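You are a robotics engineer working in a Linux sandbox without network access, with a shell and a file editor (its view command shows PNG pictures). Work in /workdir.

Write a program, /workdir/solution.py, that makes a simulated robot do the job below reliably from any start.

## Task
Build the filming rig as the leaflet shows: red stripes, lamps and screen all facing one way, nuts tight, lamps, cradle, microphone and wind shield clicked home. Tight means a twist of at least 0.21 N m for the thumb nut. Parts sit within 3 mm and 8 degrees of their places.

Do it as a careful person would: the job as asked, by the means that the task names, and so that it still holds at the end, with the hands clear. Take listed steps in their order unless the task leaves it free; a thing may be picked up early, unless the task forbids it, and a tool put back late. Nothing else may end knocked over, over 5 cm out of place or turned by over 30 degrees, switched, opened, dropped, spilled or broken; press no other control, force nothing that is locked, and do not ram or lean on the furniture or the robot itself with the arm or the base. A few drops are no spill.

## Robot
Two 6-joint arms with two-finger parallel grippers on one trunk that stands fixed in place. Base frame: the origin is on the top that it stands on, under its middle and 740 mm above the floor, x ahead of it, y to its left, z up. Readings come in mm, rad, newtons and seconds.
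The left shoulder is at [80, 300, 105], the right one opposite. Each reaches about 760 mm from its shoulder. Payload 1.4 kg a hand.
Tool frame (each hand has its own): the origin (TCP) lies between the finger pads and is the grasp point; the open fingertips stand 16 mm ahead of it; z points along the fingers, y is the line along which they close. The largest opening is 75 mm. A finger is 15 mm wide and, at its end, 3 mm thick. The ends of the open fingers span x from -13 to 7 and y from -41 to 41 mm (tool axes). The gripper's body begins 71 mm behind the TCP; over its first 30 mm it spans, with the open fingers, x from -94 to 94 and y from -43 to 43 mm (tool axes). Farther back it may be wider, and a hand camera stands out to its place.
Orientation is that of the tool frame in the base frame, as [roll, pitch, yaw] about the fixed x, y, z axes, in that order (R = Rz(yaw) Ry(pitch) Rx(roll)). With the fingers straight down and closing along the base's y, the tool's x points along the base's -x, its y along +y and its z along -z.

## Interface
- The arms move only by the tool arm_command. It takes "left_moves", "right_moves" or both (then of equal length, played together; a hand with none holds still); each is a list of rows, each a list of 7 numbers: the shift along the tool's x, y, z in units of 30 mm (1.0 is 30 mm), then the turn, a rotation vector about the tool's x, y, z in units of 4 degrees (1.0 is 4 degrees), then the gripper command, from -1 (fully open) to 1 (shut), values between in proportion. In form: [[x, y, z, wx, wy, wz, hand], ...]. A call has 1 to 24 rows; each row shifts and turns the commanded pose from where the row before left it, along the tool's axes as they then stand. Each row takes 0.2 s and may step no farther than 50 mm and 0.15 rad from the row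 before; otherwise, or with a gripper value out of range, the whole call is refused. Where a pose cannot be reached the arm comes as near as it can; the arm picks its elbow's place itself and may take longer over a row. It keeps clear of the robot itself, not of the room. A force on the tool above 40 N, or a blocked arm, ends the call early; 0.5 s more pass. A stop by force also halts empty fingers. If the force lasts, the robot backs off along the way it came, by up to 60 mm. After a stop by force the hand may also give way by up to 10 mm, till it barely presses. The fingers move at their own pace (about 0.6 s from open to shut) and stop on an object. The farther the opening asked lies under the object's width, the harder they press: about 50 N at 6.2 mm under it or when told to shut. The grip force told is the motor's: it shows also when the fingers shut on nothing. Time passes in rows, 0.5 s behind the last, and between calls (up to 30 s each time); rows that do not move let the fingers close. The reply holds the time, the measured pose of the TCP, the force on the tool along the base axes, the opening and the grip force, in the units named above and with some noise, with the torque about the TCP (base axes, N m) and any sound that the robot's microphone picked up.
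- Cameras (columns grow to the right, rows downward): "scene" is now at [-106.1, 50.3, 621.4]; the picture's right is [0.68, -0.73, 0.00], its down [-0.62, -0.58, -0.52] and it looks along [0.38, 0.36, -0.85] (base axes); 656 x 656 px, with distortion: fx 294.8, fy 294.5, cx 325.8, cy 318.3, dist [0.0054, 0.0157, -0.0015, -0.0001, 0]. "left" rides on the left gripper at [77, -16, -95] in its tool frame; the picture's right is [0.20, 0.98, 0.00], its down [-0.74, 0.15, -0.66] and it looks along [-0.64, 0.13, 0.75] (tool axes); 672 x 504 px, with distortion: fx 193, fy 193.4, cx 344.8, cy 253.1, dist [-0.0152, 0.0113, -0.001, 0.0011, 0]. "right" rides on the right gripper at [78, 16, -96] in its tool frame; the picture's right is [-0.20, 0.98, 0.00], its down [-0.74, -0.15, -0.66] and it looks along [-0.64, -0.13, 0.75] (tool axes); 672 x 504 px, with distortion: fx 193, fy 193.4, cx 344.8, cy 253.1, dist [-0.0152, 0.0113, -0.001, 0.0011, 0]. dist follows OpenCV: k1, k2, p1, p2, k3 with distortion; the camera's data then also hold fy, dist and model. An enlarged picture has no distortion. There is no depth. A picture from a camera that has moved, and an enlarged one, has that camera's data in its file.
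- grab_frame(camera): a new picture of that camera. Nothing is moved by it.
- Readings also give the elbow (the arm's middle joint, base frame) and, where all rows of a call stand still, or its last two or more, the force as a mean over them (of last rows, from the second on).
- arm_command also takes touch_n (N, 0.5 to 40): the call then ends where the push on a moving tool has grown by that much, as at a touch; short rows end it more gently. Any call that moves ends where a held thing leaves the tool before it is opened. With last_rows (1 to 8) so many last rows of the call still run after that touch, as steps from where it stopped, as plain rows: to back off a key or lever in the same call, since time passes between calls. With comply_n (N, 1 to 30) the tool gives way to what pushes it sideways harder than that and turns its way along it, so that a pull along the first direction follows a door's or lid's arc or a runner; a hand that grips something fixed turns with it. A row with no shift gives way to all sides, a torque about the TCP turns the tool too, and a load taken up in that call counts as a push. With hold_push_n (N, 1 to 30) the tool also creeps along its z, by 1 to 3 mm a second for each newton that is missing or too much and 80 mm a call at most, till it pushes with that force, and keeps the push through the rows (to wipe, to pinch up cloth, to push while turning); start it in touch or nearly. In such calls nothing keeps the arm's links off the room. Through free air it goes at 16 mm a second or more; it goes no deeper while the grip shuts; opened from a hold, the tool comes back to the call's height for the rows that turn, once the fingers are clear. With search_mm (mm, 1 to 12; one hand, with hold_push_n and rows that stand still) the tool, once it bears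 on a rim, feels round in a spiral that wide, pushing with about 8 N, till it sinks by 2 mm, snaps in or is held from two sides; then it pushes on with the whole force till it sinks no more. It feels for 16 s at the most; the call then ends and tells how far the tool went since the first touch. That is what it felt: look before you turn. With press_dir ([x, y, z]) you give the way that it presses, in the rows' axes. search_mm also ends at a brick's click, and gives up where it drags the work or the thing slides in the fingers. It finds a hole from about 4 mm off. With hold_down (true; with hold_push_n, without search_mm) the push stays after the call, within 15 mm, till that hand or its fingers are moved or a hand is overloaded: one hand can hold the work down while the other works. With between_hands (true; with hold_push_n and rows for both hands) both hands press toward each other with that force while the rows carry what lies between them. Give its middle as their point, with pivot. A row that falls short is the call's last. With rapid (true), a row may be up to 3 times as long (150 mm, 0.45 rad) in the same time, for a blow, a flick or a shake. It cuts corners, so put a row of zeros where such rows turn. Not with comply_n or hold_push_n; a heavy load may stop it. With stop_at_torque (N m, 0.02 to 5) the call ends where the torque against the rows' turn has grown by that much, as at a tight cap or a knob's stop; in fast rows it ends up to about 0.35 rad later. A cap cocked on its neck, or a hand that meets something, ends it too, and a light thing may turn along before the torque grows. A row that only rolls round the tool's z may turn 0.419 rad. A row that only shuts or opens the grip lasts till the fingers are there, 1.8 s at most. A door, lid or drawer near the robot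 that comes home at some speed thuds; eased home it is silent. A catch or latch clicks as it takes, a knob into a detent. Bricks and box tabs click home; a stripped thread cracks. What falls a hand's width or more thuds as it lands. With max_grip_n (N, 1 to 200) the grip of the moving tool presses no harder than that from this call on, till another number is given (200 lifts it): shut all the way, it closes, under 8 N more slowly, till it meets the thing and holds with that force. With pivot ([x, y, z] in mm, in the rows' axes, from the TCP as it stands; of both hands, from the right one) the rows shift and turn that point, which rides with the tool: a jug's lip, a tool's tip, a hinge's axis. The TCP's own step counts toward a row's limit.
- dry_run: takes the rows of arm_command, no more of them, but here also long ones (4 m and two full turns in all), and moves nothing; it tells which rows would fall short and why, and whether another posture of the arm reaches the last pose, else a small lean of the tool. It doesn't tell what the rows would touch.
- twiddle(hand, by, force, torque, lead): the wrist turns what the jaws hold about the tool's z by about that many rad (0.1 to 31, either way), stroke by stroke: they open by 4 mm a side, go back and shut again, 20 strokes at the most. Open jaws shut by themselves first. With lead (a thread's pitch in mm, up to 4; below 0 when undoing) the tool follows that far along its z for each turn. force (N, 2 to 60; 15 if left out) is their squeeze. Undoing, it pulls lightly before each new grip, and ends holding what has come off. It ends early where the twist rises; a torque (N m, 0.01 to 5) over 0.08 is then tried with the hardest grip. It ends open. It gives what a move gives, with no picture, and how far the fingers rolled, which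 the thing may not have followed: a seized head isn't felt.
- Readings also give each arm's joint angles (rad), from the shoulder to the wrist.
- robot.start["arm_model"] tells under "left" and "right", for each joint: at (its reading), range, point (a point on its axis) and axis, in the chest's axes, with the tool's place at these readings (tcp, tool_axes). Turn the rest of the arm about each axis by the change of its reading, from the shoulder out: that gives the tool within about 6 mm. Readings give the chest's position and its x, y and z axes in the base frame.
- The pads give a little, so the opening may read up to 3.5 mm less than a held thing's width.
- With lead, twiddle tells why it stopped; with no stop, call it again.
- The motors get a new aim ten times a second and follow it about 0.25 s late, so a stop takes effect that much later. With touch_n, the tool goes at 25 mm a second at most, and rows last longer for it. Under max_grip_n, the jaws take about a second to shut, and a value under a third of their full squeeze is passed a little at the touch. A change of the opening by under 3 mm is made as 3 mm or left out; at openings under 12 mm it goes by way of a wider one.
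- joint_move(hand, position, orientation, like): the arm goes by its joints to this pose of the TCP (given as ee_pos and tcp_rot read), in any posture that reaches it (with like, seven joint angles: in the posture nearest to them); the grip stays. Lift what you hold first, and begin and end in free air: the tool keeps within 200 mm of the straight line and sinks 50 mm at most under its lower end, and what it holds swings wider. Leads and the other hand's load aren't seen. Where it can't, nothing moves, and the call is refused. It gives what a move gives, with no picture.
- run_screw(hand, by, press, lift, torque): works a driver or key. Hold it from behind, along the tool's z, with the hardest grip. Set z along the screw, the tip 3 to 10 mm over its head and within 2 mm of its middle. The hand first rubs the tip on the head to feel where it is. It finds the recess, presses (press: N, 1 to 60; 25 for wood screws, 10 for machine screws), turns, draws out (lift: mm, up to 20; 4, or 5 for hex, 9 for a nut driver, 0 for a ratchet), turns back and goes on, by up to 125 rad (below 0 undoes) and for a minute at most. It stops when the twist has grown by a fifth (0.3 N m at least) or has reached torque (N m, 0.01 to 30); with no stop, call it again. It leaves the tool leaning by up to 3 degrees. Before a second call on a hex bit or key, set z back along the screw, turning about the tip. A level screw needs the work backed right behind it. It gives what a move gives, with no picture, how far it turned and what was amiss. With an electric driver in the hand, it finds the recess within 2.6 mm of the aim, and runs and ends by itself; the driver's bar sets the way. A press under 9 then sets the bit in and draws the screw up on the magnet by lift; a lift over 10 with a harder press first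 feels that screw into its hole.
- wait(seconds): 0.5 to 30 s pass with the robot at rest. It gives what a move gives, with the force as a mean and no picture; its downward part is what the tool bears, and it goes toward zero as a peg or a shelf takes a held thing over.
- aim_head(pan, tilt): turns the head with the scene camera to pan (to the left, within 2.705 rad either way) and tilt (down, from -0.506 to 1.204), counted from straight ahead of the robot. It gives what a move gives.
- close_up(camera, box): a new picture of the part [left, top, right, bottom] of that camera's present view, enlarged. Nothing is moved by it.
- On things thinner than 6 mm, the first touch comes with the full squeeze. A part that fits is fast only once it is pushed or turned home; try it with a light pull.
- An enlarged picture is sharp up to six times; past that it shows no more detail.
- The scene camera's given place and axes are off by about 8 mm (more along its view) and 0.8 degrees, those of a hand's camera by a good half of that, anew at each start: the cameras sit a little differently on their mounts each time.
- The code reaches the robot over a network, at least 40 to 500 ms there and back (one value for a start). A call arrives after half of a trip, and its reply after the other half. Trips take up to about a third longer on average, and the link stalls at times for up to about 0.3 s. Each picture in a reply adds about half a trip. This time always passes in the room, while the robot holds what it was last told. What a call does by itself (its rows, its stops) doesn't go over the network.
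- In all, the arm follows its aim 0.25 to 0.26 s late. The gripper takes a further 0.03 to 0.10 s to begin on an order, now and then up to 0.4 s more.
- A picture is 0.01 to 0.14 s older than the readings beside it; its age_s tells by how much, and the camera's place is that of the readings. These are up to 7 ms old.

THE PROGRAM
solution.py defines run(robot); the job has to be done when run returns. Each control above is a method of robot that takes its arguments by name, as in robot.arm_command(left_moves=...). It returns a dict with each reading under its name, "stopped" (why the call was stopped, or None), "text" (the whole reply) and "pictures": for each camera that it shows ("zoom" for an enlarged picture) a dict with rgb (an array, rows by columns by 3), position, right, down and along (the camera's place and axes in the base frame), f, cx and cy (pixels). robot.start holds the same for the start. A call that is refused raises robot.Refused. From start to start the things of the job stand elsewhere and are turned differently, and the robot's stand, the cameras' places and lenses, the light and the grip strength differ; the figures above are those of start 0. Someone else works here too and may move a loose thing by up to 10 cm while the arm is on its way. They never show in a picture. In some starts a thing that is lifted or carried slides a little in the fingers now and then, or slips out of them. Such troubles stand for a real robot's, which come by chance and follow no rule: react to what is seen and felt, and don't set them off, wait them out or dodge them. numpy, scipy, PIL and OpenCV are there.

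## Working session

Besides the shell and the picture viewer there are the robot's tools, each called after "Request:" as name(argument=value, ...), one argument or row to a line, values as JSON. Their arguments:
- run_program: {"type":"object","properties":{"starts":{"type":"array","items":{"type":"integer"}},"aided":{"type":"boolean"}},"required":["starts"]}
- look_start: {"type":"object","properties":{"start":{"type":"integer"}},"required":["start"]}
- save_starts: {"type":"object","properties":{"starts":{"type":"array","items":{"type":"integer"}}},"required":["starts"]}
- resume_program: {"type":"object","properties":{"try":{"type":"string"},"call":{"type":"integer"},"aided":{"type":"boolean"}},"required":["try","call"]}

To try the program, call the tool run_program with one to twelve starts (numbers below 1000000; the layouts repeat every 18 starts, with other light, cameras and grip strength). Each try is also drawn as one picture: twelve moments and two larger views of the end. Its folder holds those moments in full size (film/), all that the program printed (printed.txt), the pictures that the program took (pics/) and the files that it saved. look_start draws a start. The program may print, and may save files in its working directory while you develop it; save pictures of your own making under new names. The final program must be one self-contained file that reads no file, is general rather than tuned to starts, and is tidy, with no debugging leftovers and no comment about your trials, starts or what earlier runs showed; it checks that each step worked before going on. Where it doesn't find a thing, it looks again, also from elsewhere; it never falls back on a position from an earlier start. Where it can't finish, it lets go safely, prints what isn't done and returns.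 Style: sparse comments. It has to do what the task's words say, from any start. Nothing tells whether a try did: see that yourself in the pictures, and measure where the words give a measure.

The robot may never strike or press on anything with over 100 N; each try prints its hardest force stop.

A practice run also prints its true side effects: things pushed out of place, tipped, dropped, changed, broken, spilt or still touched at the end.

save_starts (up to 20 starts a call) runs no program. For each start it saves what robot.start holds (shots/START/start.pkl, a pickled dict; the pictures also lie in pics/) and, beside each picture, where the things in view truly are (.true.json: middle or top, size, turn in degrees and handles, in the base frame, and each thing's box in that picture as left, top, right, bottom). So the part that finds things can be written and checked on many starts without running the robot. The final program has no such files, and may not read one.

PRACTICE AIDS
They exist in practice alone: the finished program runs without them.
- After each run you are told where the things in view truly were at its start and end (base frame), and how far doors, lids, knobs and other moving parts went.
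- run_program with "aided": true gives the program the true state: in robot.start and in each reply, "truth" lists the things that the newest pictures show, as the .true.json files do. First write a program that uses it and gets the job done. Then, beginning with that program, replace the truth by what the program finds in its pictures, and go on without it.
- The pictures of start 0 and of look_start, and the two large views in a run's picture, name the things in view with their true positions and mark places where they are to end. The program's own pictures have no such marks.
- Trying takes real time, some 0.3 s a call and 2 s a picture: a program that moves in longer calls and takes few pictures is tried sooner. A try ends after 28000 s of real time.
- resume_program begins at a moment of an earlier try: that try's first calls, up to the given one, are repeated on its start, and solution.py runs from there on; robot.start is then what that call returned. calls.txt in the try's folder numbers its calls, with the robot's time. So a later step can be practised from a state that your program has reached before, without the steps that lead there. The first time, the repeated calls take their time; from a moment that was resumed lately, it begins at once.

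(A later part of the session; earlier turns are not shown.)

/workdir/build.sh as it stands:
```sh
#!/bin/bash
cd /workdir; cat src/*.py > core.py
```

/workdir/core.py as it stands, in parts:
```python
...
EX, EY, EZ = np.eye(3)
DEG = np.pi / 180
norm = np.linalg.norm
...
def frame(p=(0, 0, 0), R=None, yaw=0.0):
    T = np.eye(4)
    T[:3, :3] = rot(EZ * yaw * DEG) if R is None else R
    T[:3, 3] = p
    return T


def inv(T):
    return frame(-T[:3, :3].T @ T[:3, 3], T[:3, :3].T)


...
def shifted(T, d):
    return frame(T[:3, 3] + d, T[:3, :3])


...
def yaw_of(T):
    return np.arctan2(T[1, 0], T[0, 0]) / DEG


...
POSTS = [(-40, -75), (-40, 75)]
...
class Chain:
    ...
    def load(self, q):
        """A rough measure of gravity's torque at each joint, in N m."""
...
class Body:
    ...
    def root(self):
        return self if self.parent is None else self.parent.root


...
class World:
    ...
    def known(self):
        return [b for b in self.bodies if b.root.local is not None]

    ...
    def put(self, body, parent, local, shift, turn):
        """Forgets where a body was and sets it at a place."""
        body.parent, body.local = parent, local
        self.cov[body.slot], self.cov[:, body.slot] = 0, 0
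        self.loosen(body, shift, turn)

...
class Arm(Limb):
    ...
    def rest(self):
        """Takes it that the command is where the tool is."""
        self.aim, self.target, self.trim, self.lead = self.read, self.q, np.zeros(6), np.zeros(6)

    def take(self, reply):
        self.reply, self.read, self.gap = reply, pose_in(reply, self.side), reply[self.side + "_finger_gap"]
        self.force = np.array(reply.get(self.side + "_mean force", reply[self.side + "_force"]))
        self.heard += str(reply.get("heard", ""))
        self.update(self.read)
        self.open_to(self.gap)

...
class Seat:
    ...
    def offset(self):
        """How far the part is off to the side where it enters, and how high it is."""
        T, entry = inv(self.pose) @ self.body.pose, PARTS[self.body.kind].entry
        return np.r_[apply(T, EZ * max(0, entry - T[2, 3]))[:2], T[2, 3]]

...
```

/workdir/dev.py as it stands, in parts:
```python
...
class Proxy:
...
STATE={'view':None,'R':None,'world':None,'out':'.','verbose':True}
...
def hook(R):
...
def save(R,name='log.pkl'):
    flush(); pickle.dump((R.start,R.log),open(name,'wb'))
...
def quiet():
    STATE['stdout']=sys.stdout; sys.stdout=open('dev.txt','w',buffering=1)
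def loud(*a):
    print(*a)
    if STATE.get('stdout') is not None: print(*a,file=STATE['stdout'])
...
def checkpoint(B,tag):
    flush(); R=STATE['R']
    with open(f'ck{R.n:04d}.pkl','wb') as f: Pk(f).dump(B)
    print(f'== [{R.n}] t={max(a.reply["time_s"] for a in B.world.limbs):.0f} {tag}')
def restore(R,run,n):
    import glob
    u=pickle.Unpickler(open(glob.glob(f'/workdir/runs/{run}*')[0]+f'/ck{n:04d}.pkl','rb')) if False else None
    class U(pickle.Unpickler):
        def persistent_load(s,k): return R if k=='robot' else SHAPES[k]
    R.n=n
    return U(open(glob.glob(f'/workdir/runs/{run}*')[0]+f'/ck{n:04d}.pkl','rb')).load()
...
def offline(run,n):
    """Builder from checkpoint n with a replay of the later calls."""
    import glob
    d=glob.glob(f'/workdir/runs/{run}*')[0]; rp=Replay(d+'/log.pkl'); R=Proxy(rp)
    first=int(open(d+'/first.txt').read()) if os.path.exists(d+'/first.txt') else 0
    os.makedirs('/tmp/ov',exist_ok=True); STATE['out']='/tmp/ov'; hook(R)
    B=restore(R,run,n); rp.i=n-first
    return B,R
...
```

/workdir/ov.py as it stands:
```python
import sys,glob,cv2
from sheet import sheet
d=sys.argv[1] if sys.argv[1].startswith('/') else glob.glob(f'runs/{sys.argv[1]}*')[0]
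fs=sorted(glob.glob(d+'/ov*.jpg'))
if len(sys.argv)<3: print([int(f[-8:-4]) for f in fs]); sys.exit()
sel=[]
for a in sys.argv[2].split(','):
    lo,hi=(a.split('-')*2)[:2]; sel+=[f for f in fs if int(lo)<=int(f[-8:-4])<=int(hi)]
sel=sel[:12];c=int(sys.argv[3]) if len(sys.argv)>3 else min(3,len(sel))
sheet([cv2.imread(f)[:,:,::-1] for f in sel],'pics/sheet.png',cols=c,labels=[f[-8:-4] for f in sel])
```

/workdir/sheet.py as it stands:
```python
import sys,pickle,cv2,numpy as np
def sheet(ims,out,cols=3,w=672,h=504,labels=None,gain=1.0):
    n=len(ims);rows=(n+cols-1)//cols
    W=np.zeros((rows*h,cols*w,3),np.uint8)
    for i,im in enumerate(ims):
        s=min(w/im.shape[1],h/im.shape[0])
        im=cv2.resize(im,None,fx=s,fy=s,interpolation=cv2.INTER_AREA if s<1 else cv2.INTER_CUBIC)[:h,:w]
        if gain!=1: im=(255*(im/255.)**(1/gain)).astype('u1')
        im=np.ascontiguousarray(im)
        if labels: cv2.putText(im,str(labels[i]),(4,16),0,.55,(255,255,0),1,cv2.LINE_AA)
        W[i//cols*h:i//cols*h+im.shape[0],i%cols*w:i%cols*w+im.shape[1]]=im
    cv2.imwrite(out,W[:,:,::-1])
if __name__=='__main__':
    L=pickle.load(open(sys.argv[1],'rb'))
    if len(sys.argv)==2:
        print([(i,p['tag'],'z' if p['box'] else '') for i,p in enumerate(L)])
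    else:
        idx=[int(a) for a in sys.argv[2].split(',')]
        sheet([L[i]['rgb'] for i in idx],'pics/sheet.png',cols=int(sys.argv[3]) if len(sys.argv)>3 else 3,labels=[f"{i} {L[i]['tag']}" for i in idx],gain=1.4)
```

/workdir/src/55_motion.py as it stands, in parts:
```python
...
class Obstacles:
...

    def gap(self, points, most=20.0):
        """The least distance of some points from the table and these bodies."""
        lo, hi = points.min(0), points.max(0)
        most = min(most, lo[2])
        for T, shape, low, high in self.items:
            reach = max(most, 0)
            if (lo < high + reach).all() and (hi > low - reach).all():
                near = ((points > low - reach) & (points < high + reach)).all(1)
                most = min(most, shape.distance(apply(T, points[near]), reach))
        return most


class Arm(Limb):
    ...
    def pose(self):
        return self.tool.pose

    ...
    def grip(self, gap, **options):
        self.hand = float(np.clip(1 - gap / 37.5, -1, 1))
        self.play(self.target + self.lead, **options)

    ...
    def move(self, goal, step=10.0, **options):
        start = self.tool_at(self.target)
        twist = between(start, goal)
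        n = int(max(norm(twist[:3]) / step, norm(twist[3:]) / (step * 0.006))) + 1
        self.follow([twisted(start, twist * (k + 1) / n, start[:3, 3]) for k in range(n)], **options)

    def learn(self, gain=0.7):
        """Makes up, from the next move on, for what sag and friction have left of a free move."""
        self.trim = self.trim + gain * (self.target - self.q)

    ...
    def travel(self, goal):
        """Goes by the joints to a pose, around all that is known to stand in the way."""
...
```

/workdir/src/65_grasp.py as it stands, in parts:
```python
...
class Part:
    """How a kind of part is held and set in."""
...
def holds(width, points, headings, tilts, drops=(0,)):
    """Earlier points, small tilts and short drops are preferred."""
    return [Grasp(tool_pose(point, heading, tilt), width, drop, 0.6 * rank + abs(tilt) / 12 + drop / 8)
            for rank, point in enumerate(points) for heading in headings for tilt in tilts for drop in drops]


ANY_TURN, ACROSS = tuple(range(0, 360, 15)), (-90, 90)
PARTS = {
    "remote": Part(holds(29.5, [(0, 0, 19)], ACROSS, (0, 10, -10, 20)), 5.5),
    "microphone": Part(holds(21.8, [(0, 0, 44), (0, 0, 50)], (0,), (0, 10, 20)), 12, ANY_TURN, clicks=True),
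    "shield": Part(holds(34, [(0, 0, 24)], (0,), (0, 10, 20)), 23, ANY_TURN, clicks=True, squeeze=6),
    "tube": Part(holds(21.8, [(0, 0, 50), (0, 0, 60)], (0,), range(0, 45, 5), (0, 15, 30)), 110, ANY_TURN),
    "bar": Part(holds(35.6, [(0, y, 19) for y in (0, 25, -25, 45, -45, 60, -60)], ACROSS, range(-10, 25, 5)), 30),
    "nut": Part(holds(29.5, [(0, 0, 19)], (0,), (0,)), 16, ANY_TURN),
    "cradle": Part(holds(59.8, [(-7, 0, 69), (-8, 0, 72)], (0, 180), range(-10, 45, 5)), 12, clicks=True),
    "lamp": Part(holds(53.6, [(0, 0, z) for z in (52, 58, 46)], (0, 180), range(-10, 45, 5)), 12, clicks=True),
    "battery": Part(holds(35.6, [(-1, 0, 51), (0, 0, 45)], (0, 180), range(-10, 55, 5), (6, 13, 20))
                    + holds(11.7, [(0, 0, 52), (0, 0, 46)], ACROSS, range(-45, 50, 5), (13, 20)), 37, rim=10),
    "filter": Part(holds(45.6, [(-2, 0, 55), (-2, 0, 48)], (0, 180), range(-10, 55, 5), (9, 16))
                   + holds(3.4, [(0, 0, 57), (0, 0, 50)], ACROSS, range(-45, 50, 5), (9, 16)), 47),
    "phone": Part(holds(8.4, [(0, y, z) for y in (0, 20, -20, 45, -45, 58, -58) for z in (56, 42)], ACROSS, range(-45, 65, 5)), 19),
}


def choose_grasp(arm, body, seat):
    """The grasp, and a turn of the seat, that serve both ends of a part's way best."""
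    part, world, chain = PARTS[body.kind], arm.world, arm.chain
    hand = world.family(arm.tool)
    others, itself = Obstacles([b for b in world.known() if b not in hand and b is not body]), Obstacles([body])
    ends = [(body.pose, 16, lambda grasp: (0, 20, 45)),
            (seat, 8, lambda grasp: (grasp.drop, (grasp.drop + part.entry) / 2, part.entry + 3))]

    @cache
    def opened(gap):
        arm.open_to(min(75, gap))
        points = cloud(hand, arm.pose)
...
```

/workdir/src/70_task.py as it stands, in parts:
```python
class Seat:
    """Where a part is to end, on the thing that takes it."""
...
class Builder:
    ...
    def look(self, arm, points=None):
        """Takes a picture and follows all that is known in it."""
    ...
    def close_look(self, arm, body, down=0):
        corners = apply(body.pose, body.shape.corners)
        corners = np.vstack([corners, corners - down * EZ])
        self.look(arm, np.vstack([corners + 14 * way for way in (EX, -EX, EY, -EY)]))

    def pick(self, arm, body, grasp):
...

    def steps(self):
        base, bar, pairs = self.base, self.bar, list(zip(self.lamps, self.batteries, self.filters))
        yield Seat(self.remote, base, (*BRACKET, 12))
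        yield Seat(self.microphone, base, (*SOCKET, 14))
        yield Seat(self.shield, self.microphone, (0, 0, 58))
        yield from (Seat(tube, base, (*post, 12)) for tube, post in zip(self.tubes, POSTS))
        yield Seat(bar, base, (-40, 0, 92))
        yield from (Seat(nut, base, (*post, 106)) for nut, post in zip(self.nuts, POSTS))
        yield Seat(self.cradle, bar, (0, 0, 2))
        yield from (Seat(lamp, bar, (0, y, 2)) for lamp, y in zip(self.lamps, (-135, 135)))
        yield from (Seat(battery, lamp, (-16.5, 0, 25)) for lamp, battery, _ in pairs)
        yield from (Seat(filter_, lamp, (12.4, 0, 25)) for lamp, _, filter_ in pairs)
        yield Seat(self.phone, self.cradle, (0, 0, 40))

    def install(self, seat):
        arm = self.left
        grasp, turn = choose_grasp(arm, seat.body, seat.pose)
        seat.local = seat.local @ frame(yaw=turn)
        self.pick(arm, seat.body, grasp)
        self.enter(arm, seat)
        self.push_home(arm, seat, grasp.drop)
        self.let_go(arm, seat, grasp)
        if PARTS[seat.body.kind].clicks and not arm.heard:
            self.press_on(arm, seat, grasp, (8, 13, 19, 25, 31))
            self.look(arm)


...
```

```bash
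cd /workdir; python3 - <<'E'
import re
p='src/65_grasp.py'; s=open(p).read()
s=s.replace('''def choose_grasp(arm, body, seat):
    """The grasp, and a turn of the seat, that serve both ends of a part's way best."""
    part, world, chain = PARTS[body.kind], arm.world, arm.chain
''','''def choose_grasp(arm, body, seat, part):
    """The grasp, and a turn of the seat, that serve both ends of a part's way best."""
    world, chain = arm.world, arm.chain
''')
s=s.replace('''"nut": Part(holds(29.5, [(0, 0, 19)], (0,), (0,)), 16, ANY_TURN),''','''"nut": Part(holds(29.5, [(0, 0, 20)], (0,), (0,)), 16, ANY_TURN),''')
s=s.replace('''ACROSS, range(-45, 65, 5)), 19),
}
''','''ACROSS, range(-45, 65, 5)), 19),
}
FAR_NUT = Part(holds(29.5, [(0, 0, 17), (0, 0, 19)], (0,), range(0, 50, 5)), 0, ANY_TURN)
''')
open(p,'w').write(s)
p='src/70_task.py'; s=open(p).read()
s=s.replace("choose_grasp(arm, seat.body, seat.pose)","choose_grasp(arm, seat.body, seat.pose, PARTS[seat.body.kind])")
s=s.replace("(-16.5, 0, 25)","(-16.5, 0, 34)").replace("(12.4, 0, 25)","(12.4, 0, 26)")
s=s.replace('''    def steps(self):''','''    def free_spot(self, arm, body):
        """A place on the table, well within reach, with the most room round it."""
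        room = Obstacles([b for b in self.world.known() if b.root.kind != "tool" and b is not body])
        spots = np.mgrid[120:430:15, 100:700:15, 10:11].reshape(3, -1).T
        reach = norm(spots - arm.chain.foot, axis=1)
        spots = spots[(reach > 260) & (reach < 390)]
        costs = [norm(spot - body.pose[:3, 3]) / 10 - room.gap(spot + np.outer((0, 40, 80), EZ), 70, table=False) for spot in spots]
        return frame(spots[np.argmin(costs)] * (1, 1, 0))

    def bring_near(self, arm, body):
        """Fetches a nut with a leaning hand and sets it down where the hand can stand upright."""
        spot = self.free_spot(arm, body)
        grasp, turn = choose_grasp(arm, body, spot, FAR_NUT)
        self.pick(arm, body, grasp)
        goal = spot @ frame(yaw=turn) @ inv(body.local)
        arm.travel(shifted(goal, 25 * EZ))
        arm.move(shifted(goal, 6 * EZ))
        arm.learn()
        arm.move(shifted(goal, -EZ), step=3)
        self.world.put(body, None, frame(body.pose[:3, 3] * (1, 1, 0)), (2, 2, 0), 0)
        arm.grip(grasp.width + 14)
        arm.move(shifted(arm.pose, 30 * EZ))

    def steps(self):''')
open(p,'w').write(s)
p='src/55_motion.py'; s=open(p).read()
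s=s.replace('''    def gap(self, points, most=20.0):
        """The least distance of some points from the table and these bodies."""
        lo, hi = points.min(0), points.max(0)
        most = min(most, lo[2])
''','''    def gap(self, points, most=20.0, table=True):
        """The least distance of some points from these bodies and the table."""
        lo, hi = points.min(0), points.max(0)
        most = min(most, lo[2]) if table else most
''')
open(p,'w').write(s)
p='src/65_grasp.py'; s=open(p).read()
s=s.replace("range(-45, 50, 5), (13, 20)), 37, rim=10)","range(-45, 50, 5), (4, 11)), 28, rim=10)").replace("range(-10, 55, 5), (6, 13, 20))","range(-10, 55, 5), (0, 4, 11))")
open(p,'w').write(s)
E
./build.sh; cat > solution.py <<'E'
import sys; sys.path.insert(0,'/workdir')
from dev import *
def run(robot):
    quiet(); R=Proxy(robot); hook(R); t=time.time()
    try:
        B=restore(R,'015_start0',182); a=B.left
        for nut in B.nuts:
            STATE['seat']=None
            B.bring_near(a,nut); B.look(a); checkpoint(B,'near')
        seat=Seat(B.nuts[0],B.base,(*POSTS[0],106)); STATE['seat']=seat
        grasp,turn=choose_grasp(a,seat.body,seat.pose,PARTS['nut'])
        seat.local=seat.local@frame(yaw=turn); B.pick(a,seat.body,grasp); a.travel(seat.goal(a,30)); B.look(a)
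        for h in (24,21):
            a.move(seat.goal(a,h)); a.learn(); B.close_look(a,seat.body,12)
        checkpoint(B,'nut held')
    except Exception: loud(traceback.format_exc())
    save(R); loud('real',time.time()-t,R.times)
E
cat > t10.py <<'E'
from dev import *
B,R=offline('015_start0',182)
a=B.left
for n in B.nuts:
    t=time.time(); s=B.free_spot(a,n); g,turn=choose_grasp(a,n,s,FAR_NUT); print(s[:3,3],g,turn,np.arcsin(-g.pose[2,0])/DEG,time.time()-t); n.local=s
E
python3 t10.py
```

```text
[405. 475.   0.] Grasp(pose=array([[-0.66, -0.71,  0.24,  0.  ],
       [-0.66,  0.71,  0.24,  0.  ],
       [-0.34,  0.  , -0.94, 19.  ],
       [ 0.  ,  0.  ,  0.  ,  1.  ]]), width=29.5, drop=0, cost=2.2666666666666666) -15 20.0 0.6178975105285645
[420. 385.   0.] Grasp(pose=array([[-0.66, -0.71,  0.24,  0.  ],
       [-0.66,  0.71,  0.24,  0.  ],
       [-0.34,  0.  , -0.94, 19.  ],
       [ 0.  ,  0.  ,  0.  ,  1.  ]]), width=29.5, drop=0, cost=2.2666666666666666) -15 20.0 0.5317566394805908
```

Request:
resume_program(
  try="015_start0",
  call=182,
  aided=true,
)

```text
start 0: the program ran to its end; ended at 378 s after 50 calls; force stops 0; side effects: rig nut0 is still touched; picture: runs/016_start0/film.png
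truly, at the start (base frame, mm): rig base middle [240.0, 400.0, 61.0], turned 90.0 degrees; cross bar middle [395.0, 383.0, 7.0], turned 87.0 degrees; spacer tube middle [272.0, 727.0, 44.0], turned 98.0 degrees; battery pack middle [195.0, 55.0, 31.0], turned 82.0 degrees; warm filter middle [245.0, 48.0, 35.0], turned 82.0 degrees; spacer tube middle [263.0, 788.0, 44.0], turned 98.0 degrees; battery pack middle [209.0, 150.0, 31.0], turned 82.0 degrees; warm filter middle [258.0, 143.0, 35.0], turned 82.0 degrees; smartphone middle [158.0, 710.0, 40.0], turned 98.0 degrees; shutter remote middle [393.0, 79.0, 9.0], turned 61.0 degrees; thumb nut middle [447.0, 617.0, 8.0], turned 83.0 degrees; video lamp middle [132.0, 64.0, 44.0], turned 82.0 degrees; thumb nut middle [398.0, 697.0, 8.0], turned 105.0 degrees; video lamp middle [146.0, 159.0, 44.0], turned 82.0 degrees; phone cradle middle [213.0, 718.0, 45.0], turned 98.0 degrees; stick microphone middle [281.0, 665.0, 49.0], turned 98.0 degrees
truly, at the end (base frame, mm): rig base middle [240.0, 400.0, 61.0], turned 90.0 degrees; cross bar middle [199.0, 400.0, 99.0], turned 90.0 degrees; spacer tube middle [200.0, 326.0, 52.0], turned 75.0 degrees; battery pack middle [195.0, 55.0, 31.0], turned 82.0 degrees; warm filter middle [245.0, 48.0, 35.0], turned 82.0 degrees; spacer tube middle [200.0, 475.0, 52.0], turned 75.0 degrees; battery pack middle [209.0, 150.0, 31.0], turned 82.0 degrees; warm filter middle [258.0, 143.0, 35.0], turned 82.0 degrees; smartphone middle [158.0, 710.0, 40.0], turned 98.0 degrees; shutter remote middle [270.0, 445.0, 21.0], turned 89.0 degrees; thumb nut middle [201.0, 324.0, 133.0], turned 7.0 degrees; video lamp middle [132.0, 64.0, 44.0], turned 82.0 degrees; thumb nut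 middle [400.0, 392.0, 8.0], turned 90.0 degrees; video lamp middle [146.0, 159.0, 44.0], turned 82.0 degrees; phone cradle middle [213.0, 718.0, 45.0], turned 98.0 degrees; stick microphone middle [270.0, 350.0, 55.0], turned 75.0 degrees
real 92.20236110687256 {'arm_command': array([33.  , 58.58]), 'grab_frame': array([ 9.  , 12.63]), 'close_up': array([8.  , 9.05])}
```

```bash
cd /workdir; cat runs/016_start0/dev.txt | cut -c1-200; python3 ov.py 016 196,208-232 3 ; python3 ov.py 016
```

```text
  [183] t311 bring_near/pick/travel at [467. 606.  47.] F [-2. -1. -1.] gap 45.9
  [185] t313 pick/move/follow at [470. 606.  40.] F [-3. -1. -1.] gap 45.9
  [187] t315 pick/move/follow at [470. 607.  24.] F [0. 0. 1.] gap 45.9
  [189] t316 settle/move/follow at [469. 609.  20.] F [2. 1. 1.] gap 45.9
  [190] t317 settle/move/follow at [468. 608.  16.] F [-6. -4. -1.] gap 45.9
  [191] t318 bring_near/pick/grip at [468. 609.  17.] F [2. 2. 0.] gap 28.6
  [192] t320 pick/move/follow at [467. 607.  38.] F [ 0.  0. -2.] gap 28.6
  [194] t324 run/bring_near/travel at [403. 474.  41.] F [5. 2. 0.] gap 28.6
  [195] t325 bring_near/move/follow at [404. 474.  26.] F [-1.  1.  0.] gap 28.6
  [196] t326 bring_near/move/follow at [405. 475.  18.] F [ 1. -1.  2.] gap 28.6
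  [197] t328 run/bring_near/grip at [405. 475.  17.] F [1. 0. 1.] gap 43.5
  [198] t329 bring_near/move/follow at [405. 476.  43.] F [-0.  0. -1.] gap 43.5
== [199] t=329 near
  [200] t334 bring_near/pick/travel at [421. 688.  48.] F [-5. -6. -2.] gap 46.6
  [202] t336 pick/move/follow at [422. 688.  40.] F [1. 0. 1.] gap 46.6
  [204] t337 pick/move/follow at [420. 689.  23.] F [1. 2. 1.] gap 46.6
  [206] t339 settle/move/follow at [420. 688.  20.] F [0. 1. 1.] gap 46.6
  [207] t340 settle/move/follow at [420. 688.  18.] F [-4. -5. -0.] gap 46.6
  [208] t341 bring_near/pick/grip at [421. 687.  18.] F [-0. -1.  1.] gap 28.8
  [209] t343 pick/move/follow at [420. 686.  43.] F [-1. -0. -1.] gap 28.8
  [211] t348 run/bring_near/travel at [419. 383.  41.] F [2. 2. 0.] gap 28.8
  [212] t349 bring_near/move/follow at [418. 383.  28.] F [ 1.  1. -0.] gap 28.8
  [213] t350 bring_near/move/follow at [419. 383.  19.] F [ 0. -0.  2.] gap 28.8
  [214] t351 run/bring_near/grip at [419. 384.  18.] F [0. 0. 1.] gap 44.0
  [215] t353 bring_near/move/follow at [419. 385.  42.] F [ 1. -0. -1.] gap 44.0
== [216] t=353 near
  [217] t358 run/pick/travel at [405. 475.  45.] F [-2. -2. -0.] gap 44.0
   [218] fit base+6 0.66 moved [-1.1  0.5  0.5] 0.2deg 0.3s
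   [218] fit nut+0 0.87 moved [-0.2  1.1  0.1] 0.0deg 0.0s
  [219] t360 pick/move/follow at [405. 475.  38.] F [ 1. -0.  0.] gap 44.0
   [220] fit nut+0 0.76 moved [0.1 0.6 0.4] 0.1deg 0.1s
  [221] t361 pick/move/follow at [405. 475.  26.] F [-0.  0.  0.] gap 44.0
   [222] fit nut+0 0.77 moved [-0.1 -0.1  0. ] 0.0deg 0.1s
  [223] t363 settle/move/follow at [404. 478.  20.] F [4. 2. 0.] gap 44.0
  [224] t365 run/pick/grip at [404. 478.  19.] F [2. 1. 1.] gap 28.6
  [225] t367 pick/move/follow at [403. 476.  42.] F [ 1. -1. -1.] gap 28.6
   [226] fit base+6 0.67 moved [-0.4 -0.3 -0. ] 0.2deg 0.3s
   [226] fit nut+0 0.82 moved [-0.1 -0.5 -0.3] 0.1deg 0.1s
  [227] t373 <module>/run/travel at [222. 319. 157.] F [1. 0. 1.] gap 28.6 OFF [ 2.4  2.1 31.1] [ 0.3 -4.   0.2]
   [228] fit base+6 0.81 moved [ 1.  -1.3 -0.4] 0.3deg 0.4s
   [228] fit nut+0 0.86 moved [-1.5 -0.6  1.3] 3.4deg 0.1s
  [229] t375 run/move/follow at [220. 318. 150.] F [0. 1. 1.] gap 28.6 OFF [ 1.6 -1.2 25.5] [-0.4  0.  -0. ]
   [230] fit base+6 0.77 moved [0.3 0.6 0.2] 0.1deg 0.4s
   [230] fit nut+0 0.78 moved [0.1 0.  0.2] 0.2deg 0.2s
  [231] t377 run/move/follow at [221. 319. 145.] F [-0. -0.  1.] gap 28.6 OFF [ 1.5 -0.3 21.5] [-0.3 -0.   0.1]
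   [232] fit base+6 0.76 moved [-0.5  0.5 -0.1] 0.2deg 0.3s
   [232] fit nut+0 0.80 moved [-0.   0.   0.1] 0.1deg 0.1s
== [232] t=377 nut held
real 92.20236110687256 {'arm_command': array([33.  , 58.58]), 'grab_frame': array([ 9.  , 12.63]), 'close_up': array([8.  , 9.05])}
[184, 186, 188, 193, 199, 201, 203, 205, 210, 216, 218, 220, 222, 226, 228, 230, 232]
```

```bash
cd /workdir; python3 ov.py 016 218,222,226,228,230,232 3
```

```text
(no output)
```

View /workdir/pics/sheet.png

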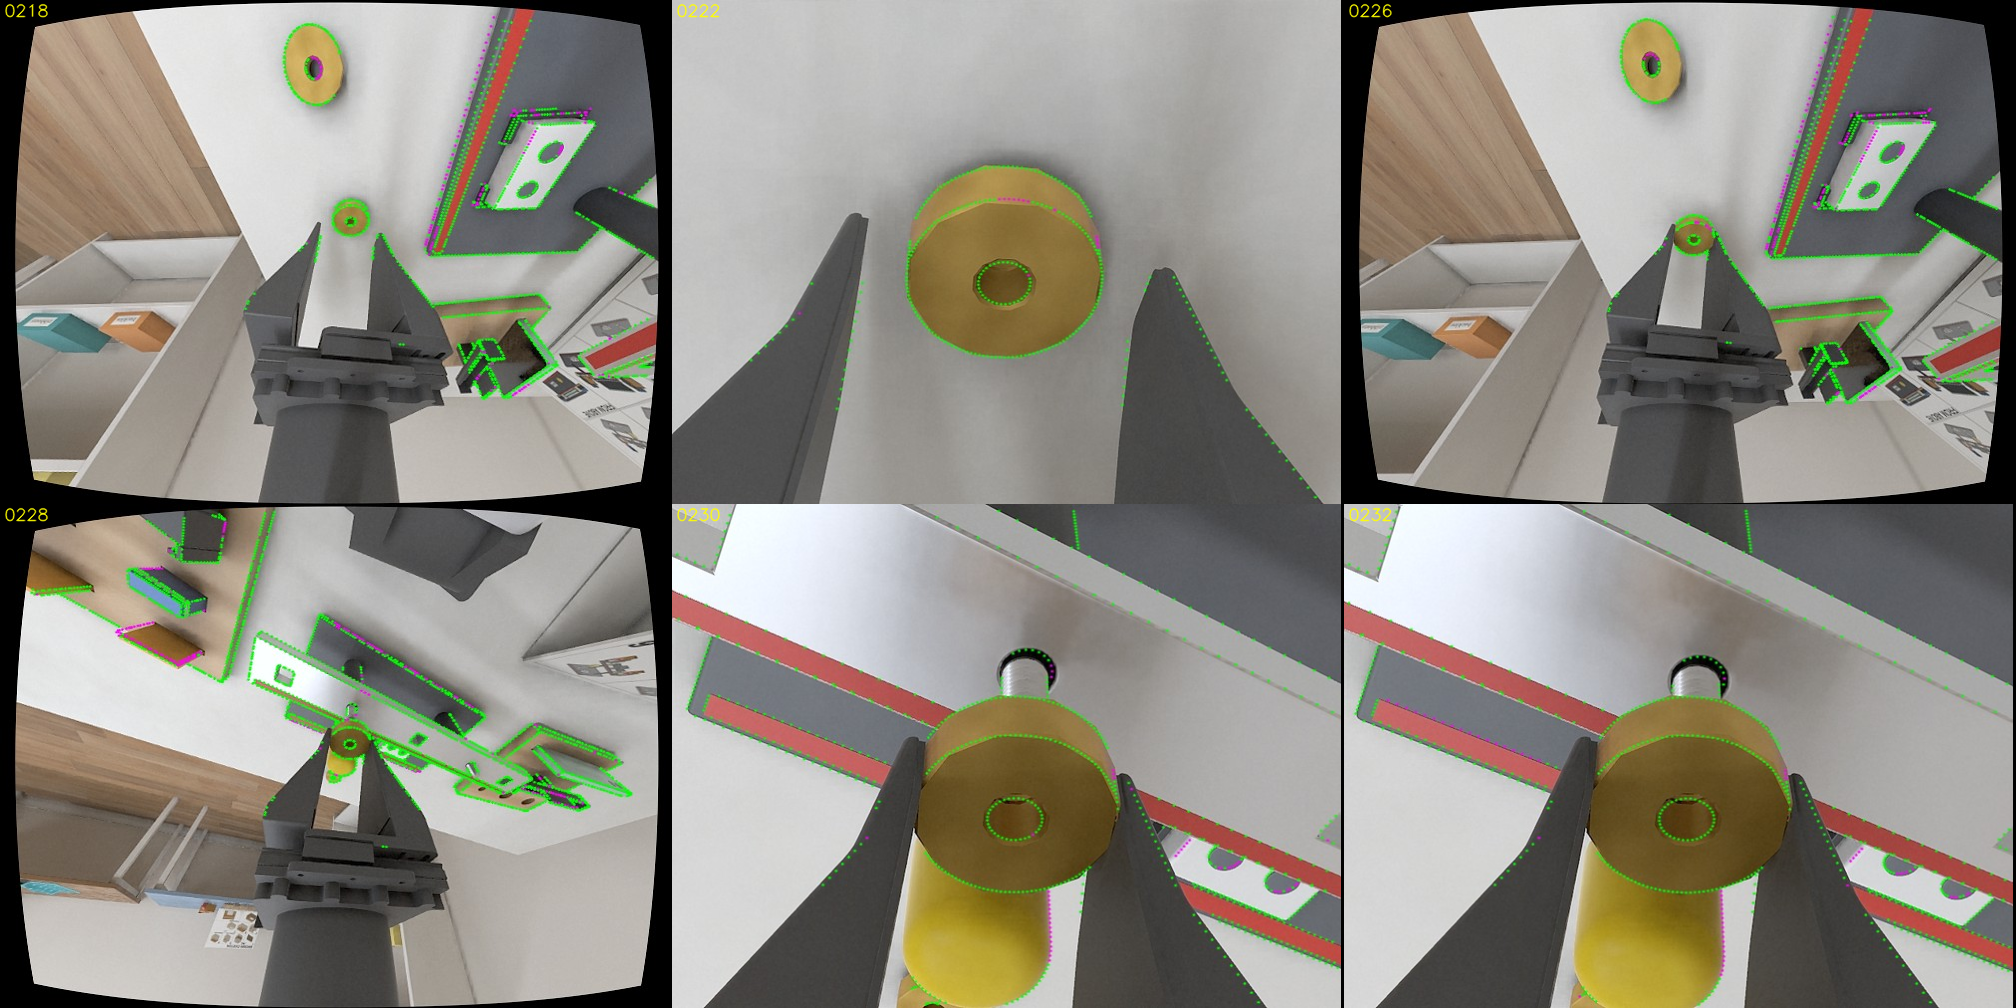

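```bash
cd /workdir; cat > solution.py <<'E'
import sys; sys.path.insert(0,'/workdir')
from dev import *
def tr(R,name='thumb nut'):
    print('   truth',[(t['centre'],t['yaw'],t['tilt']) for t in R.last_truth if t['name']==name])
def run(robot):
    quiet(); R=Proxy(robot); hook(R); t=time.time()
    try:
        B=restore(R,'016_start0',232); a=B.left
        seat=Seat(B.nuts[0],B.base,(*POSTS[0],106)); STATE['seat']=seat
        seat.local=frame((*POSTS[0],106),yaw=yaw_of(inv(B.base.pose)@seat.body.pose))
        for h in (20,19):
            a.move(seat.goal(a,h)); a.learn()
        B.close_look(a,seat.body,12); tr(R)
        for h in (15,12,9):
            a.move(seat.goal(a,h),step=2); B.close_look(a,seat.body,12); tr(R)
        a.move(seat.goal(a,seat.offset()[2]-1),push=3); B.close_look(a,seat.body,12); tr(R)
        checkpoint(B,'nut on')
        for k in range(3):
            r=R.twiddle(hand='left',by=6.3,force=15,torque=0.3,lead=1.25); print(r['text']); a.take(r); a.rest(); B.close_look(a,seat.body,12); tr(R)
        checkpoint(B,'twiddled')
    except Exception: loud(traceback.format_exc())
    save(R); loud('real',time.time()-t,R.times)
E
```

```text
(no output)
```

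Request:
resume_program(
  try="016_start0",
  call=232,
  aided=true,
)

```text
start 0: the program ran to its end; ended at 522 s after 17 calls; force stops 0; side effects: none; picture: runs/017_start0/film.png
truly, at the start (base frame, mm): rig base middle [240.0, 400.0, 61.0], turned 90.0 degrees; cross bar middle [395.0, 383.0, 7.0], turned 87.0 degrees; spacer tube middle [272.0, 727.0, 44.0], turned 98.0 degrees; battery pack middle [195.0, 55.0, 31.0], turned 82.0 degrees; warm filter middle [245.0, 48.0, 35.0], turned 82.0 degrees; spacer tube middle [263.0, 788.0, 44.0], turned 98.0 degrees; battery pack middle [209.0, 150.0, 31.0], turned 82.0 degrees; warm filter middle [258.0, 143.0, 35.0], turned 82.0 degrees; smartphone middle [158.0, 710.0, 40.0], turned 98.0 degrees; shutter remote middle [393.0, 79.0, 9.0], turned 61.0 degrees; thumb nut middle [447.0, 617.0, 8.0], turned 83.0 degrees; video lamp middle [132.0, 64.0, 44.0], turned 82.0 degrees; thumb nut middle [398.0, 697.0, 8.0], turned 105.0 degrees; video lamp middle [146.0, 159.0, 44.0], turned 82.0 degrees; phone cradle middle [213.0, 718.0, 45.0], turned 98.0 degrees; stick microphone middle [281.0, 665.0, 49.0], turned 98.0 degrees
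truly, at the end (base frame, mm): rig base middle [240.0, 400.0, 61.0], turned 90.0 degrees; cross bar middle [200.0, 400.0, 99.0], turned 89.0 degrees; spacer tube middle [200.0, 325.0, 52.0], turned 75.0 degrees; battery pack middle [195.0, 55.0, 31.0], turned 82.0 degrees; warm filter middle [245.0, 48.0, 35.0], turned 82.0 degrees; spacer tube middle [200.0, 475.0, 52.0], turned 75.0 degrees; battery pack middle [209.0, 150.0, 31.0], turned 82.0 degrees; warm filter middle [258.0, 143.0, 35.0], turned 82.0 degrees; smartphone middle [158.0, 710.0, 40.0], turned 98.0 degrees; shutter remote middle [270.0, 445.0, 21.0], turned 89.0 degrees; thumb nut middle [200.0, 325.0, 121.0], turned -90.0 degrees; video lamp middle [132.0, 64.0, 44.0], turned 82.0 degrees; thumb nut middle [399.0, 392.0, 8.0], turned 90.0 degrees; video lamp middle [146.0, 159.0, 44.0], turned 82.0 degrees; phone cradle middle [213.0, 718.0, 45.0], turned 98.0 degrees; stick microphone middle [270.0, 350.0, 55.0], turned 75.0 degrees
real 201.30557775497437 {'arm_command': array([ 6. , 24.1]), 'close_up': array([ 8.  , 14.54]), 'twiddle': array([  3.  , 158.91])}
```

```bash
cd /workdir; cat runs/017_start0/dev.txt | cut -c1-400 | grep -v -e ^right -e ^chest -e ^head -e ^truth; python3 ov.py 017 230-260 4
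```

```text
  [233] t378 run/move/follow at [221. 321. 144.] F [-0. -0.  1.] gap 28.8 OFF [-0.4  0.5 20. ] [-0.2  0.2  0.2]
  [234] t379 run/move/follow at [220. 321. 143.] F [-0.  1. -0.] gap 28.8 OFF [-0.8  0.4 19.3] [ 0.1  0.3 -0.1]
   [235] fit base+6 0.76 moved [ 0.5 -0.5 -0. ] 0.2deg 0.3s
   [235] fit nut+0 0.81 moved [-0.5  0.   1. ] 0.4deg 0.1s
   truth [([201.0, 327.0, 131.0], 9.0, 3), ([399.0, 392.0, 8.0], 90.0, 0)]
  [236] t382 run/move/follow at [220. 321. 142.] F [2. 1. 6.] gap 28.8 OFF [-1.1  0.4 19.5] [ 0.3 -0.5  0. ]
   [237] fit base+6 0.77 moved [ 0.5 -0.  -0. ] 0.1deg 0.3s
   [237] fit nut+0 0.81 moved [ 0.  0. -0.] 0.1deg 0.1s
   truth [([201.0, 327.0, 130.0], 9.0, 4), ([399.0, 392.0, 8.0], 90.0, 0)]
  [238] t384 run/move/follow at [220. 321. 142.] F [1. 0. 9.] gap 28.8 OFF [-1.4  0.2 19.4] [ 0.5 -0.8  0.1]
   [239] fit base+6 0.77 moved [-0.2  0.1 -0.1] 0.0deg 0.2s
   [239] fit nut+0 0.81 moved [ 0. -0. -0.] 0.0deg 0.1s
   truth [([201.0, 327.0, 130.0], 9.0, 5), ([399.0, 392.0, 8.0], 90.0, 0)]
  [240] t386 run/move/follow at [220. 321. 142.] F [ 1.  1. 14.] gap 28.8 OFF [-1.   0.3 19.4] [ 0.6 -1.2  0. ]
   [241] fit base+6 0.76 moved [ 0.3 -0.1 -0. ] 0.0deg 0.3s
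   [241] fit nut+0 0.81 moved [ 0. -0. -0.] 0.0deg 0.1s
   truth [([201.0, 327.0, 130.0], 9.0, 5), ([399.0, 392.0, 8.0], 90.0, 0)]
  [242] t388 run/move/follow at [220. 321. 142.] F [-1.  0.  4.] gap 28.8 OFF [-1.2 -0.2 19.7] [ 0.4 -0.5  0.1]
   [243] fit base+6 0.77 moved [ 0.  -0.1  0.1] 0.0deg 0.3s
   [243] fit nut+0 0.81 moved [ 0. -0. -0.] 0.0deg 0.1s
   truth [([201.0, 327.0, 130.0], 9.0, 4), ([399.0, 392.0, 8.0], 90.0, 0)]
== [243] t=388 nut on
time_s: 448.2
left_ee_pos: [201.1, 332.8, 100.7]
left_tcp_rot: [-3.117, -0.056, 1.616]
left_force: [0.7, 1.2, -0.6]
left_mean force: [0.19, 0.22, 0.06]
left_torque: [0.01, -0.01, -0.03]
left_finger_gap: 74.9
left_grasp_force: 0.1
left_joint angles: [0.136, -0.475, 0.0, 2.292, 1.358, 1.621, -1.389]
left_elbow: [-39.9, 314.0, 340.0]
fingers rolled: 1.78
strokes: 4
   [245] fit base+6 0.74 moved [-1.2 -3.6 -0.7] 0.7deg 0.2s
   truth [([200.0, 325.0, 121.0], -90.0, 0), ([399.0, 392.0, 8.0], 90.0, 0)]
   [246] STOP the twist at the wrist rose to the torque asked for
time_s: 505.1
left_ee_pos: [196.9, 324.2, 102.6]
left_tcp_rot: [-3.14, 0.056, -1.626]
left_force: [0.9, 0.1, 0.5]
left_mean force: [-0.17, -0.12, -0.3]
left_torque: [-0.01, 0.01, 0.0]
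left_finger_gap: 75.0
left_grasp_force: 0.0
left_joint angles: [-0.401, -0.485, 0.0, 2.271, 1.332, 1.621, 1.114]
left_elbow: [-34.8, 259.9, 337.8]
fingers rolled: 0.017
strokes: 2
stopped: the twist at the wrist rose to the torque asked for
   [247] fit base+6 0.60 moved [-1.2  1.4 -0.3] 0.5deg 0.3s
   [247] fit nut+0 0.44 moved [0.6 3.5 3.8] 6.7deg 0.1s
   truth [([200.0, 325.0, 121.0], -90.0, 0), ([399.0, 392.0, 8.0], 90.0, 0)]
   [248] STOP the twist at the wrist rose to the torque asked for
time_s: 521.3
left_ee_pos: [197.0, 324.1, 103.6]
left_tcp_rot: [3.133, 0.04, -1.639]
left_force: [0.4, 0.4, 0.5]
left_mean force: [0.4, 0.18, 0.48]
left_torque: [-0.04, 0.01, 0.05]
left_finger_gap: 56.7
left_grasp_force: 0.1
left_joint angles: [-0.41, -0.469, 0.0, 2.26, 1.339, 1.609, 1.093]
left_elbow: [-31.0, 260.1, 340.2]
fingers rolled: 0.0
strokes: 2
stopped: the twist at the wrist rose to the torque asked for
   [249] fit base+6 0.68 moved [ 0.1 -0.1  0.5] 0.7deg 0.2s
   [249] fit nut+0 0.44 moved [ 0.  -0.7  0. ] 1.1deg 0.1s
   truth [([200.0, 325.0, 121.0], -90.0, 0), ([399.0, 392.0, 8.0], 90.0, 0)]
== [249] t=521 twiddled
real 201.30557775497437 {'arm_command': array([ 6. , 24.1]), 'close_up': array([ 8.  , 14.54]), 'twiddle': array([  3.  , 158.91])}
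```

View /workdir/pics/sheet.png

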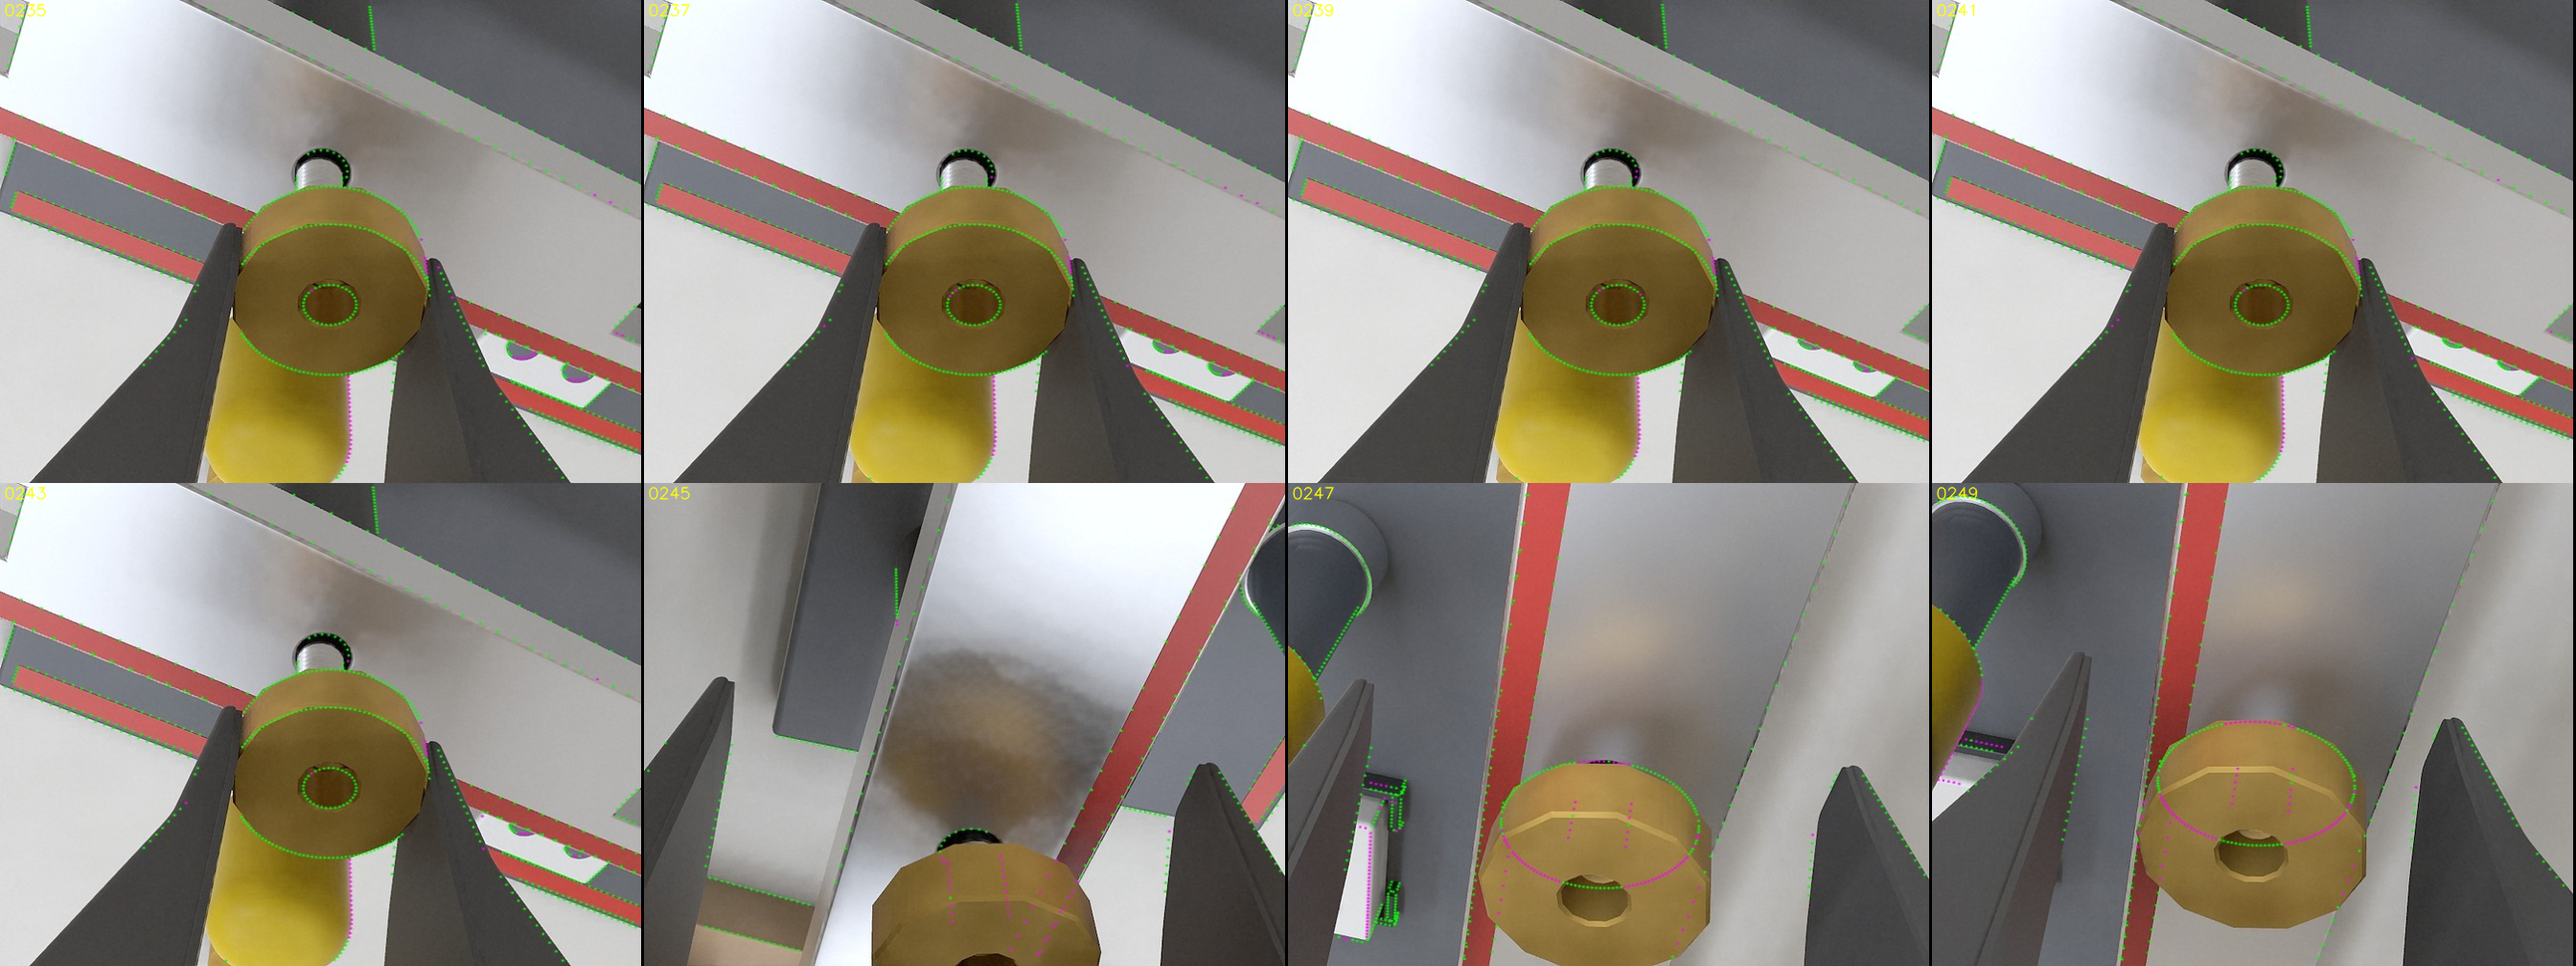

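```bash
cd /workdir; python3 - <<'E'
import pickle
s,log=pickle.load(open('runs/017_start0/log.pkl','rb'))
for k,kw,r in log:
    if k=='twiddle': print({a:b for a,b in r.items() if a not in('truth','text','pictures') and not a.startswith('right')}); 
print([t for t in log[-1][2]['truth'] if 'nut' in t['name']])
E
cat runs/017_start0/calls.txt | tail -12; cat runs/017_start0/printed.txt; ls runs/017_start0/film
```

```text
{'stopped': None, 'time_s': 448.2, 'left_ee_pos': [201.1, 332.8, 100.7], 'left_tcp_rot': [-3.117, -0.056, 1.616], 'left_force': [0.7, 1.2, -0.6], 'left_mean force': [0.19, 0.22, 0.06], 'left_torque': [0.01, -0.01, -0.03], 'left_finger_gap': 74.9, 'left_grasp_force': 0.1, 'left_joint angles': [0.136, -0.475, 0.0, 2.292, 1.358, 1.621, -1.389], 'left_elbow': [-39.9, 314.0, 340.0], 'chest position': [0.0, -0.0, 105.0], 'chest axes': [[1.0, 0.0, 0.0], [0.0, 1.0, 0.0], [0.0, 0.0, 1.0]], 'head pan, tilt': [0.75, 1.021], 'fingers rolled': 1.78, 'strokes': 4}
{'stopped': 'the twist at the wrist rose to the torque asked for', 'time_s': 505.1, 'left_ee_pos': [196.9, 324.2, 102.6], 'left_tcp_rot': [-3.14, 0.056, -1.626], 'left_force': [0.9, 0.1, 0.5], 'left_mean force': [-0.17, -0.12, -0.3], 'left_torque': [-0.01, 0.01, 0.0], 'left_finger_gap': 75.0, 'left_grasp_force': 0.0, 'left_joint angles': [-0.401, -0.485, 0.0, 2.271, 1.332, 1.621, 1.114], 'left_elbow': [-34.8, 259.9, 337.8], 'chest position': [0.0, -0.0, 105.0], 'chest axes': [[1.0, 0.0, 0.0], [0.0, 1.0, 0.0], [0.0, 0.0, 1.0]], 'head pan, tilt': [0.75, 1.021], 'fingers rolled': 0.017, 'strokes': 2}
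{'stopped': 'the twist at the wrist rose to the torque asked for', 'time_s': 521.3, 'left_ee_pos': [197.0, 324.1, 103.6], 'left_tcp_rot': [3.133, 0.04, -1.639], 'left_force': [0.4, 0.4, 0.5], 'left_mean force': [0.4, 0.18, 0.48], 'left_torque': [-0.04, 0.01, 0.05], 'left_finger_gap': 56.7, 'left_grasp_force': 0.1, 'left_joint angles': [-0.41, -0.469, 0.0, 2.26, 1.339, 1.609, 1.093], 'left_elbow': [-31.0, 260.1, 340.2], 'chest position': [0.0, -0.0, 105.0], 'chest axes': [[1.0, 0.0, 0.0], [0.0, 1.0, 0.0], [0.0, 0.0, 1.0]], 'head pan, tilt': [0.75, 1.021], 'fingers rolled': 0.0, 'strokes': 2}
[{'name': 'thumb nut', 'centre': [200.0, 325.0, 121.0], 'size': [30.0, 30.0, 15.0], 'yaw': -90.0, 'tilt': 0, 'foot_top_z': [113.0, 128.0]}, {'name': 'thumb nut', 'centre': [399.0, 392.0, 8.0], 'size': [30.0, 30.0, 15.0], 'yaw': 90.0, 'tilt': 0, 'foot_top_z': [0.0, 15.0]}]
238 383.7 s arm_command
239 383.9 s close_up
240 385.6 s arm_command
241 385.9 s close_up
242 387.5 s arm_command
243 387.7 s close_up
244 448.2 s twiddle
245 448.5 s close_up
246 505.1 s twiddle
247 505.3 s close_up
248 521.3 s twiddle
249 521.6 s close_up
real 201.30557775497437 {'arm_command': array([ 6. , 24.1]), 'close_up': array([ 8.  , 14.54]), 'twiddle': array([  3.  , 158.91])}
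00_306s.png
01_324s.png
02_324s.png
03_341s.png
04_360s.png
05_360s.png
06_379s.png
07_379s.png
08_448s.png
09_505s.png
10_505s.png
11_522s.png
```

```bash
cd /workdir; python3 - <<'E'
import pickle
s,log=pickle.load(open('runs/017_start0/log.pkl','rb'))
for k,kw,r in log:
    if 'left_ee_pos' in r: print(k,r['time_s'],r['left_ee_pos'],r['left_tcp_rot'],r['left_joint angles'],r['left_force'],r['left_torque'])
E
```

```text
arm_command 378.5 [202.1, 327.8, 144.4] [3.091, -0.033, -2.911] [-0.159, -0.283, 0.0, 1.998, 1.463, 1.618, 0.07] [-0.4, -0.4, 0.6] [-0.01, 0.03, 0.0]
arm_command 379.4 [201.9, 328.1, 143.8] [3.086, -0.033, -2.916] [-0.155, -0.283, 0.0, 2.0, 1.461, 1.625, 0.07] [-0.3, 0.6, -0.2] [-0.04, 0.02, -0.01]
arm_command 381.7 [202.1, 328.0, 142.6] [3.088, -0.012, -2.917] [-0.154, -0.302, 0.0, 2.014, 1.447, 1.625, 0.072] [2.0, 0.6, 6.2] [-0.04, 0.02, 0.01]
arm_command 383.7 [201.9, 328.2, 142.4] [3.088, -0.004, -2.917] [-0.155, -0.311, 0.0, 2.019, 1.44, 1.625, 0.072] [0.8, 0.5, 8.7] [-0.02, 0.04, 0.0]
arm_command 385.6 [202.0, 328.0, 142.2] [3.087, 0.002, -2.917] [-0.154, -0.316, 0.0, 2.023, 1.438, 1.625, 0.072] [0.6, 0.7, 13.6] [-0.08, 0.03, 0.02]
arm_command 387.5 [201.9, 327.9, 142.7] [3.088, -0.011, -2.916] [-0.154, -0.304, 0.0, 2.016, 1.445, 1.625, 0.072] [-1.2, 0.3, 4.1] [-0.03, -0.06, 0.01]
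twiddle 448.2 [201.1, 332.8, 100.7] [-3.117, -0.056, 1.616] [0.136, -0.475, 0.0, 2.292, 1.358, 1.621, -1.389] [0.7, 1.2, -0.6] [0.01, -0.01, -0.03]
twiddle 505.1 [196.9, 324.2, 102.6] [-3.14, 0.056, -1.626] [-0.401, -0.485, 0.0, 2.271, 1.332, 1.621, 1.114] [0.9, 0.1, 0.5] [-0.01, 0.01, 0.0]
twiddle 521.3 [197.0, 324.1, 103.6] [3.133, 0.04, -1.639] [-0.41, -0.469, 0.0, 2.26, 1.339, 1.609, 1.093] [0.4, 0.4, 0.5] [-0.04, 0.01, 0.05]
```

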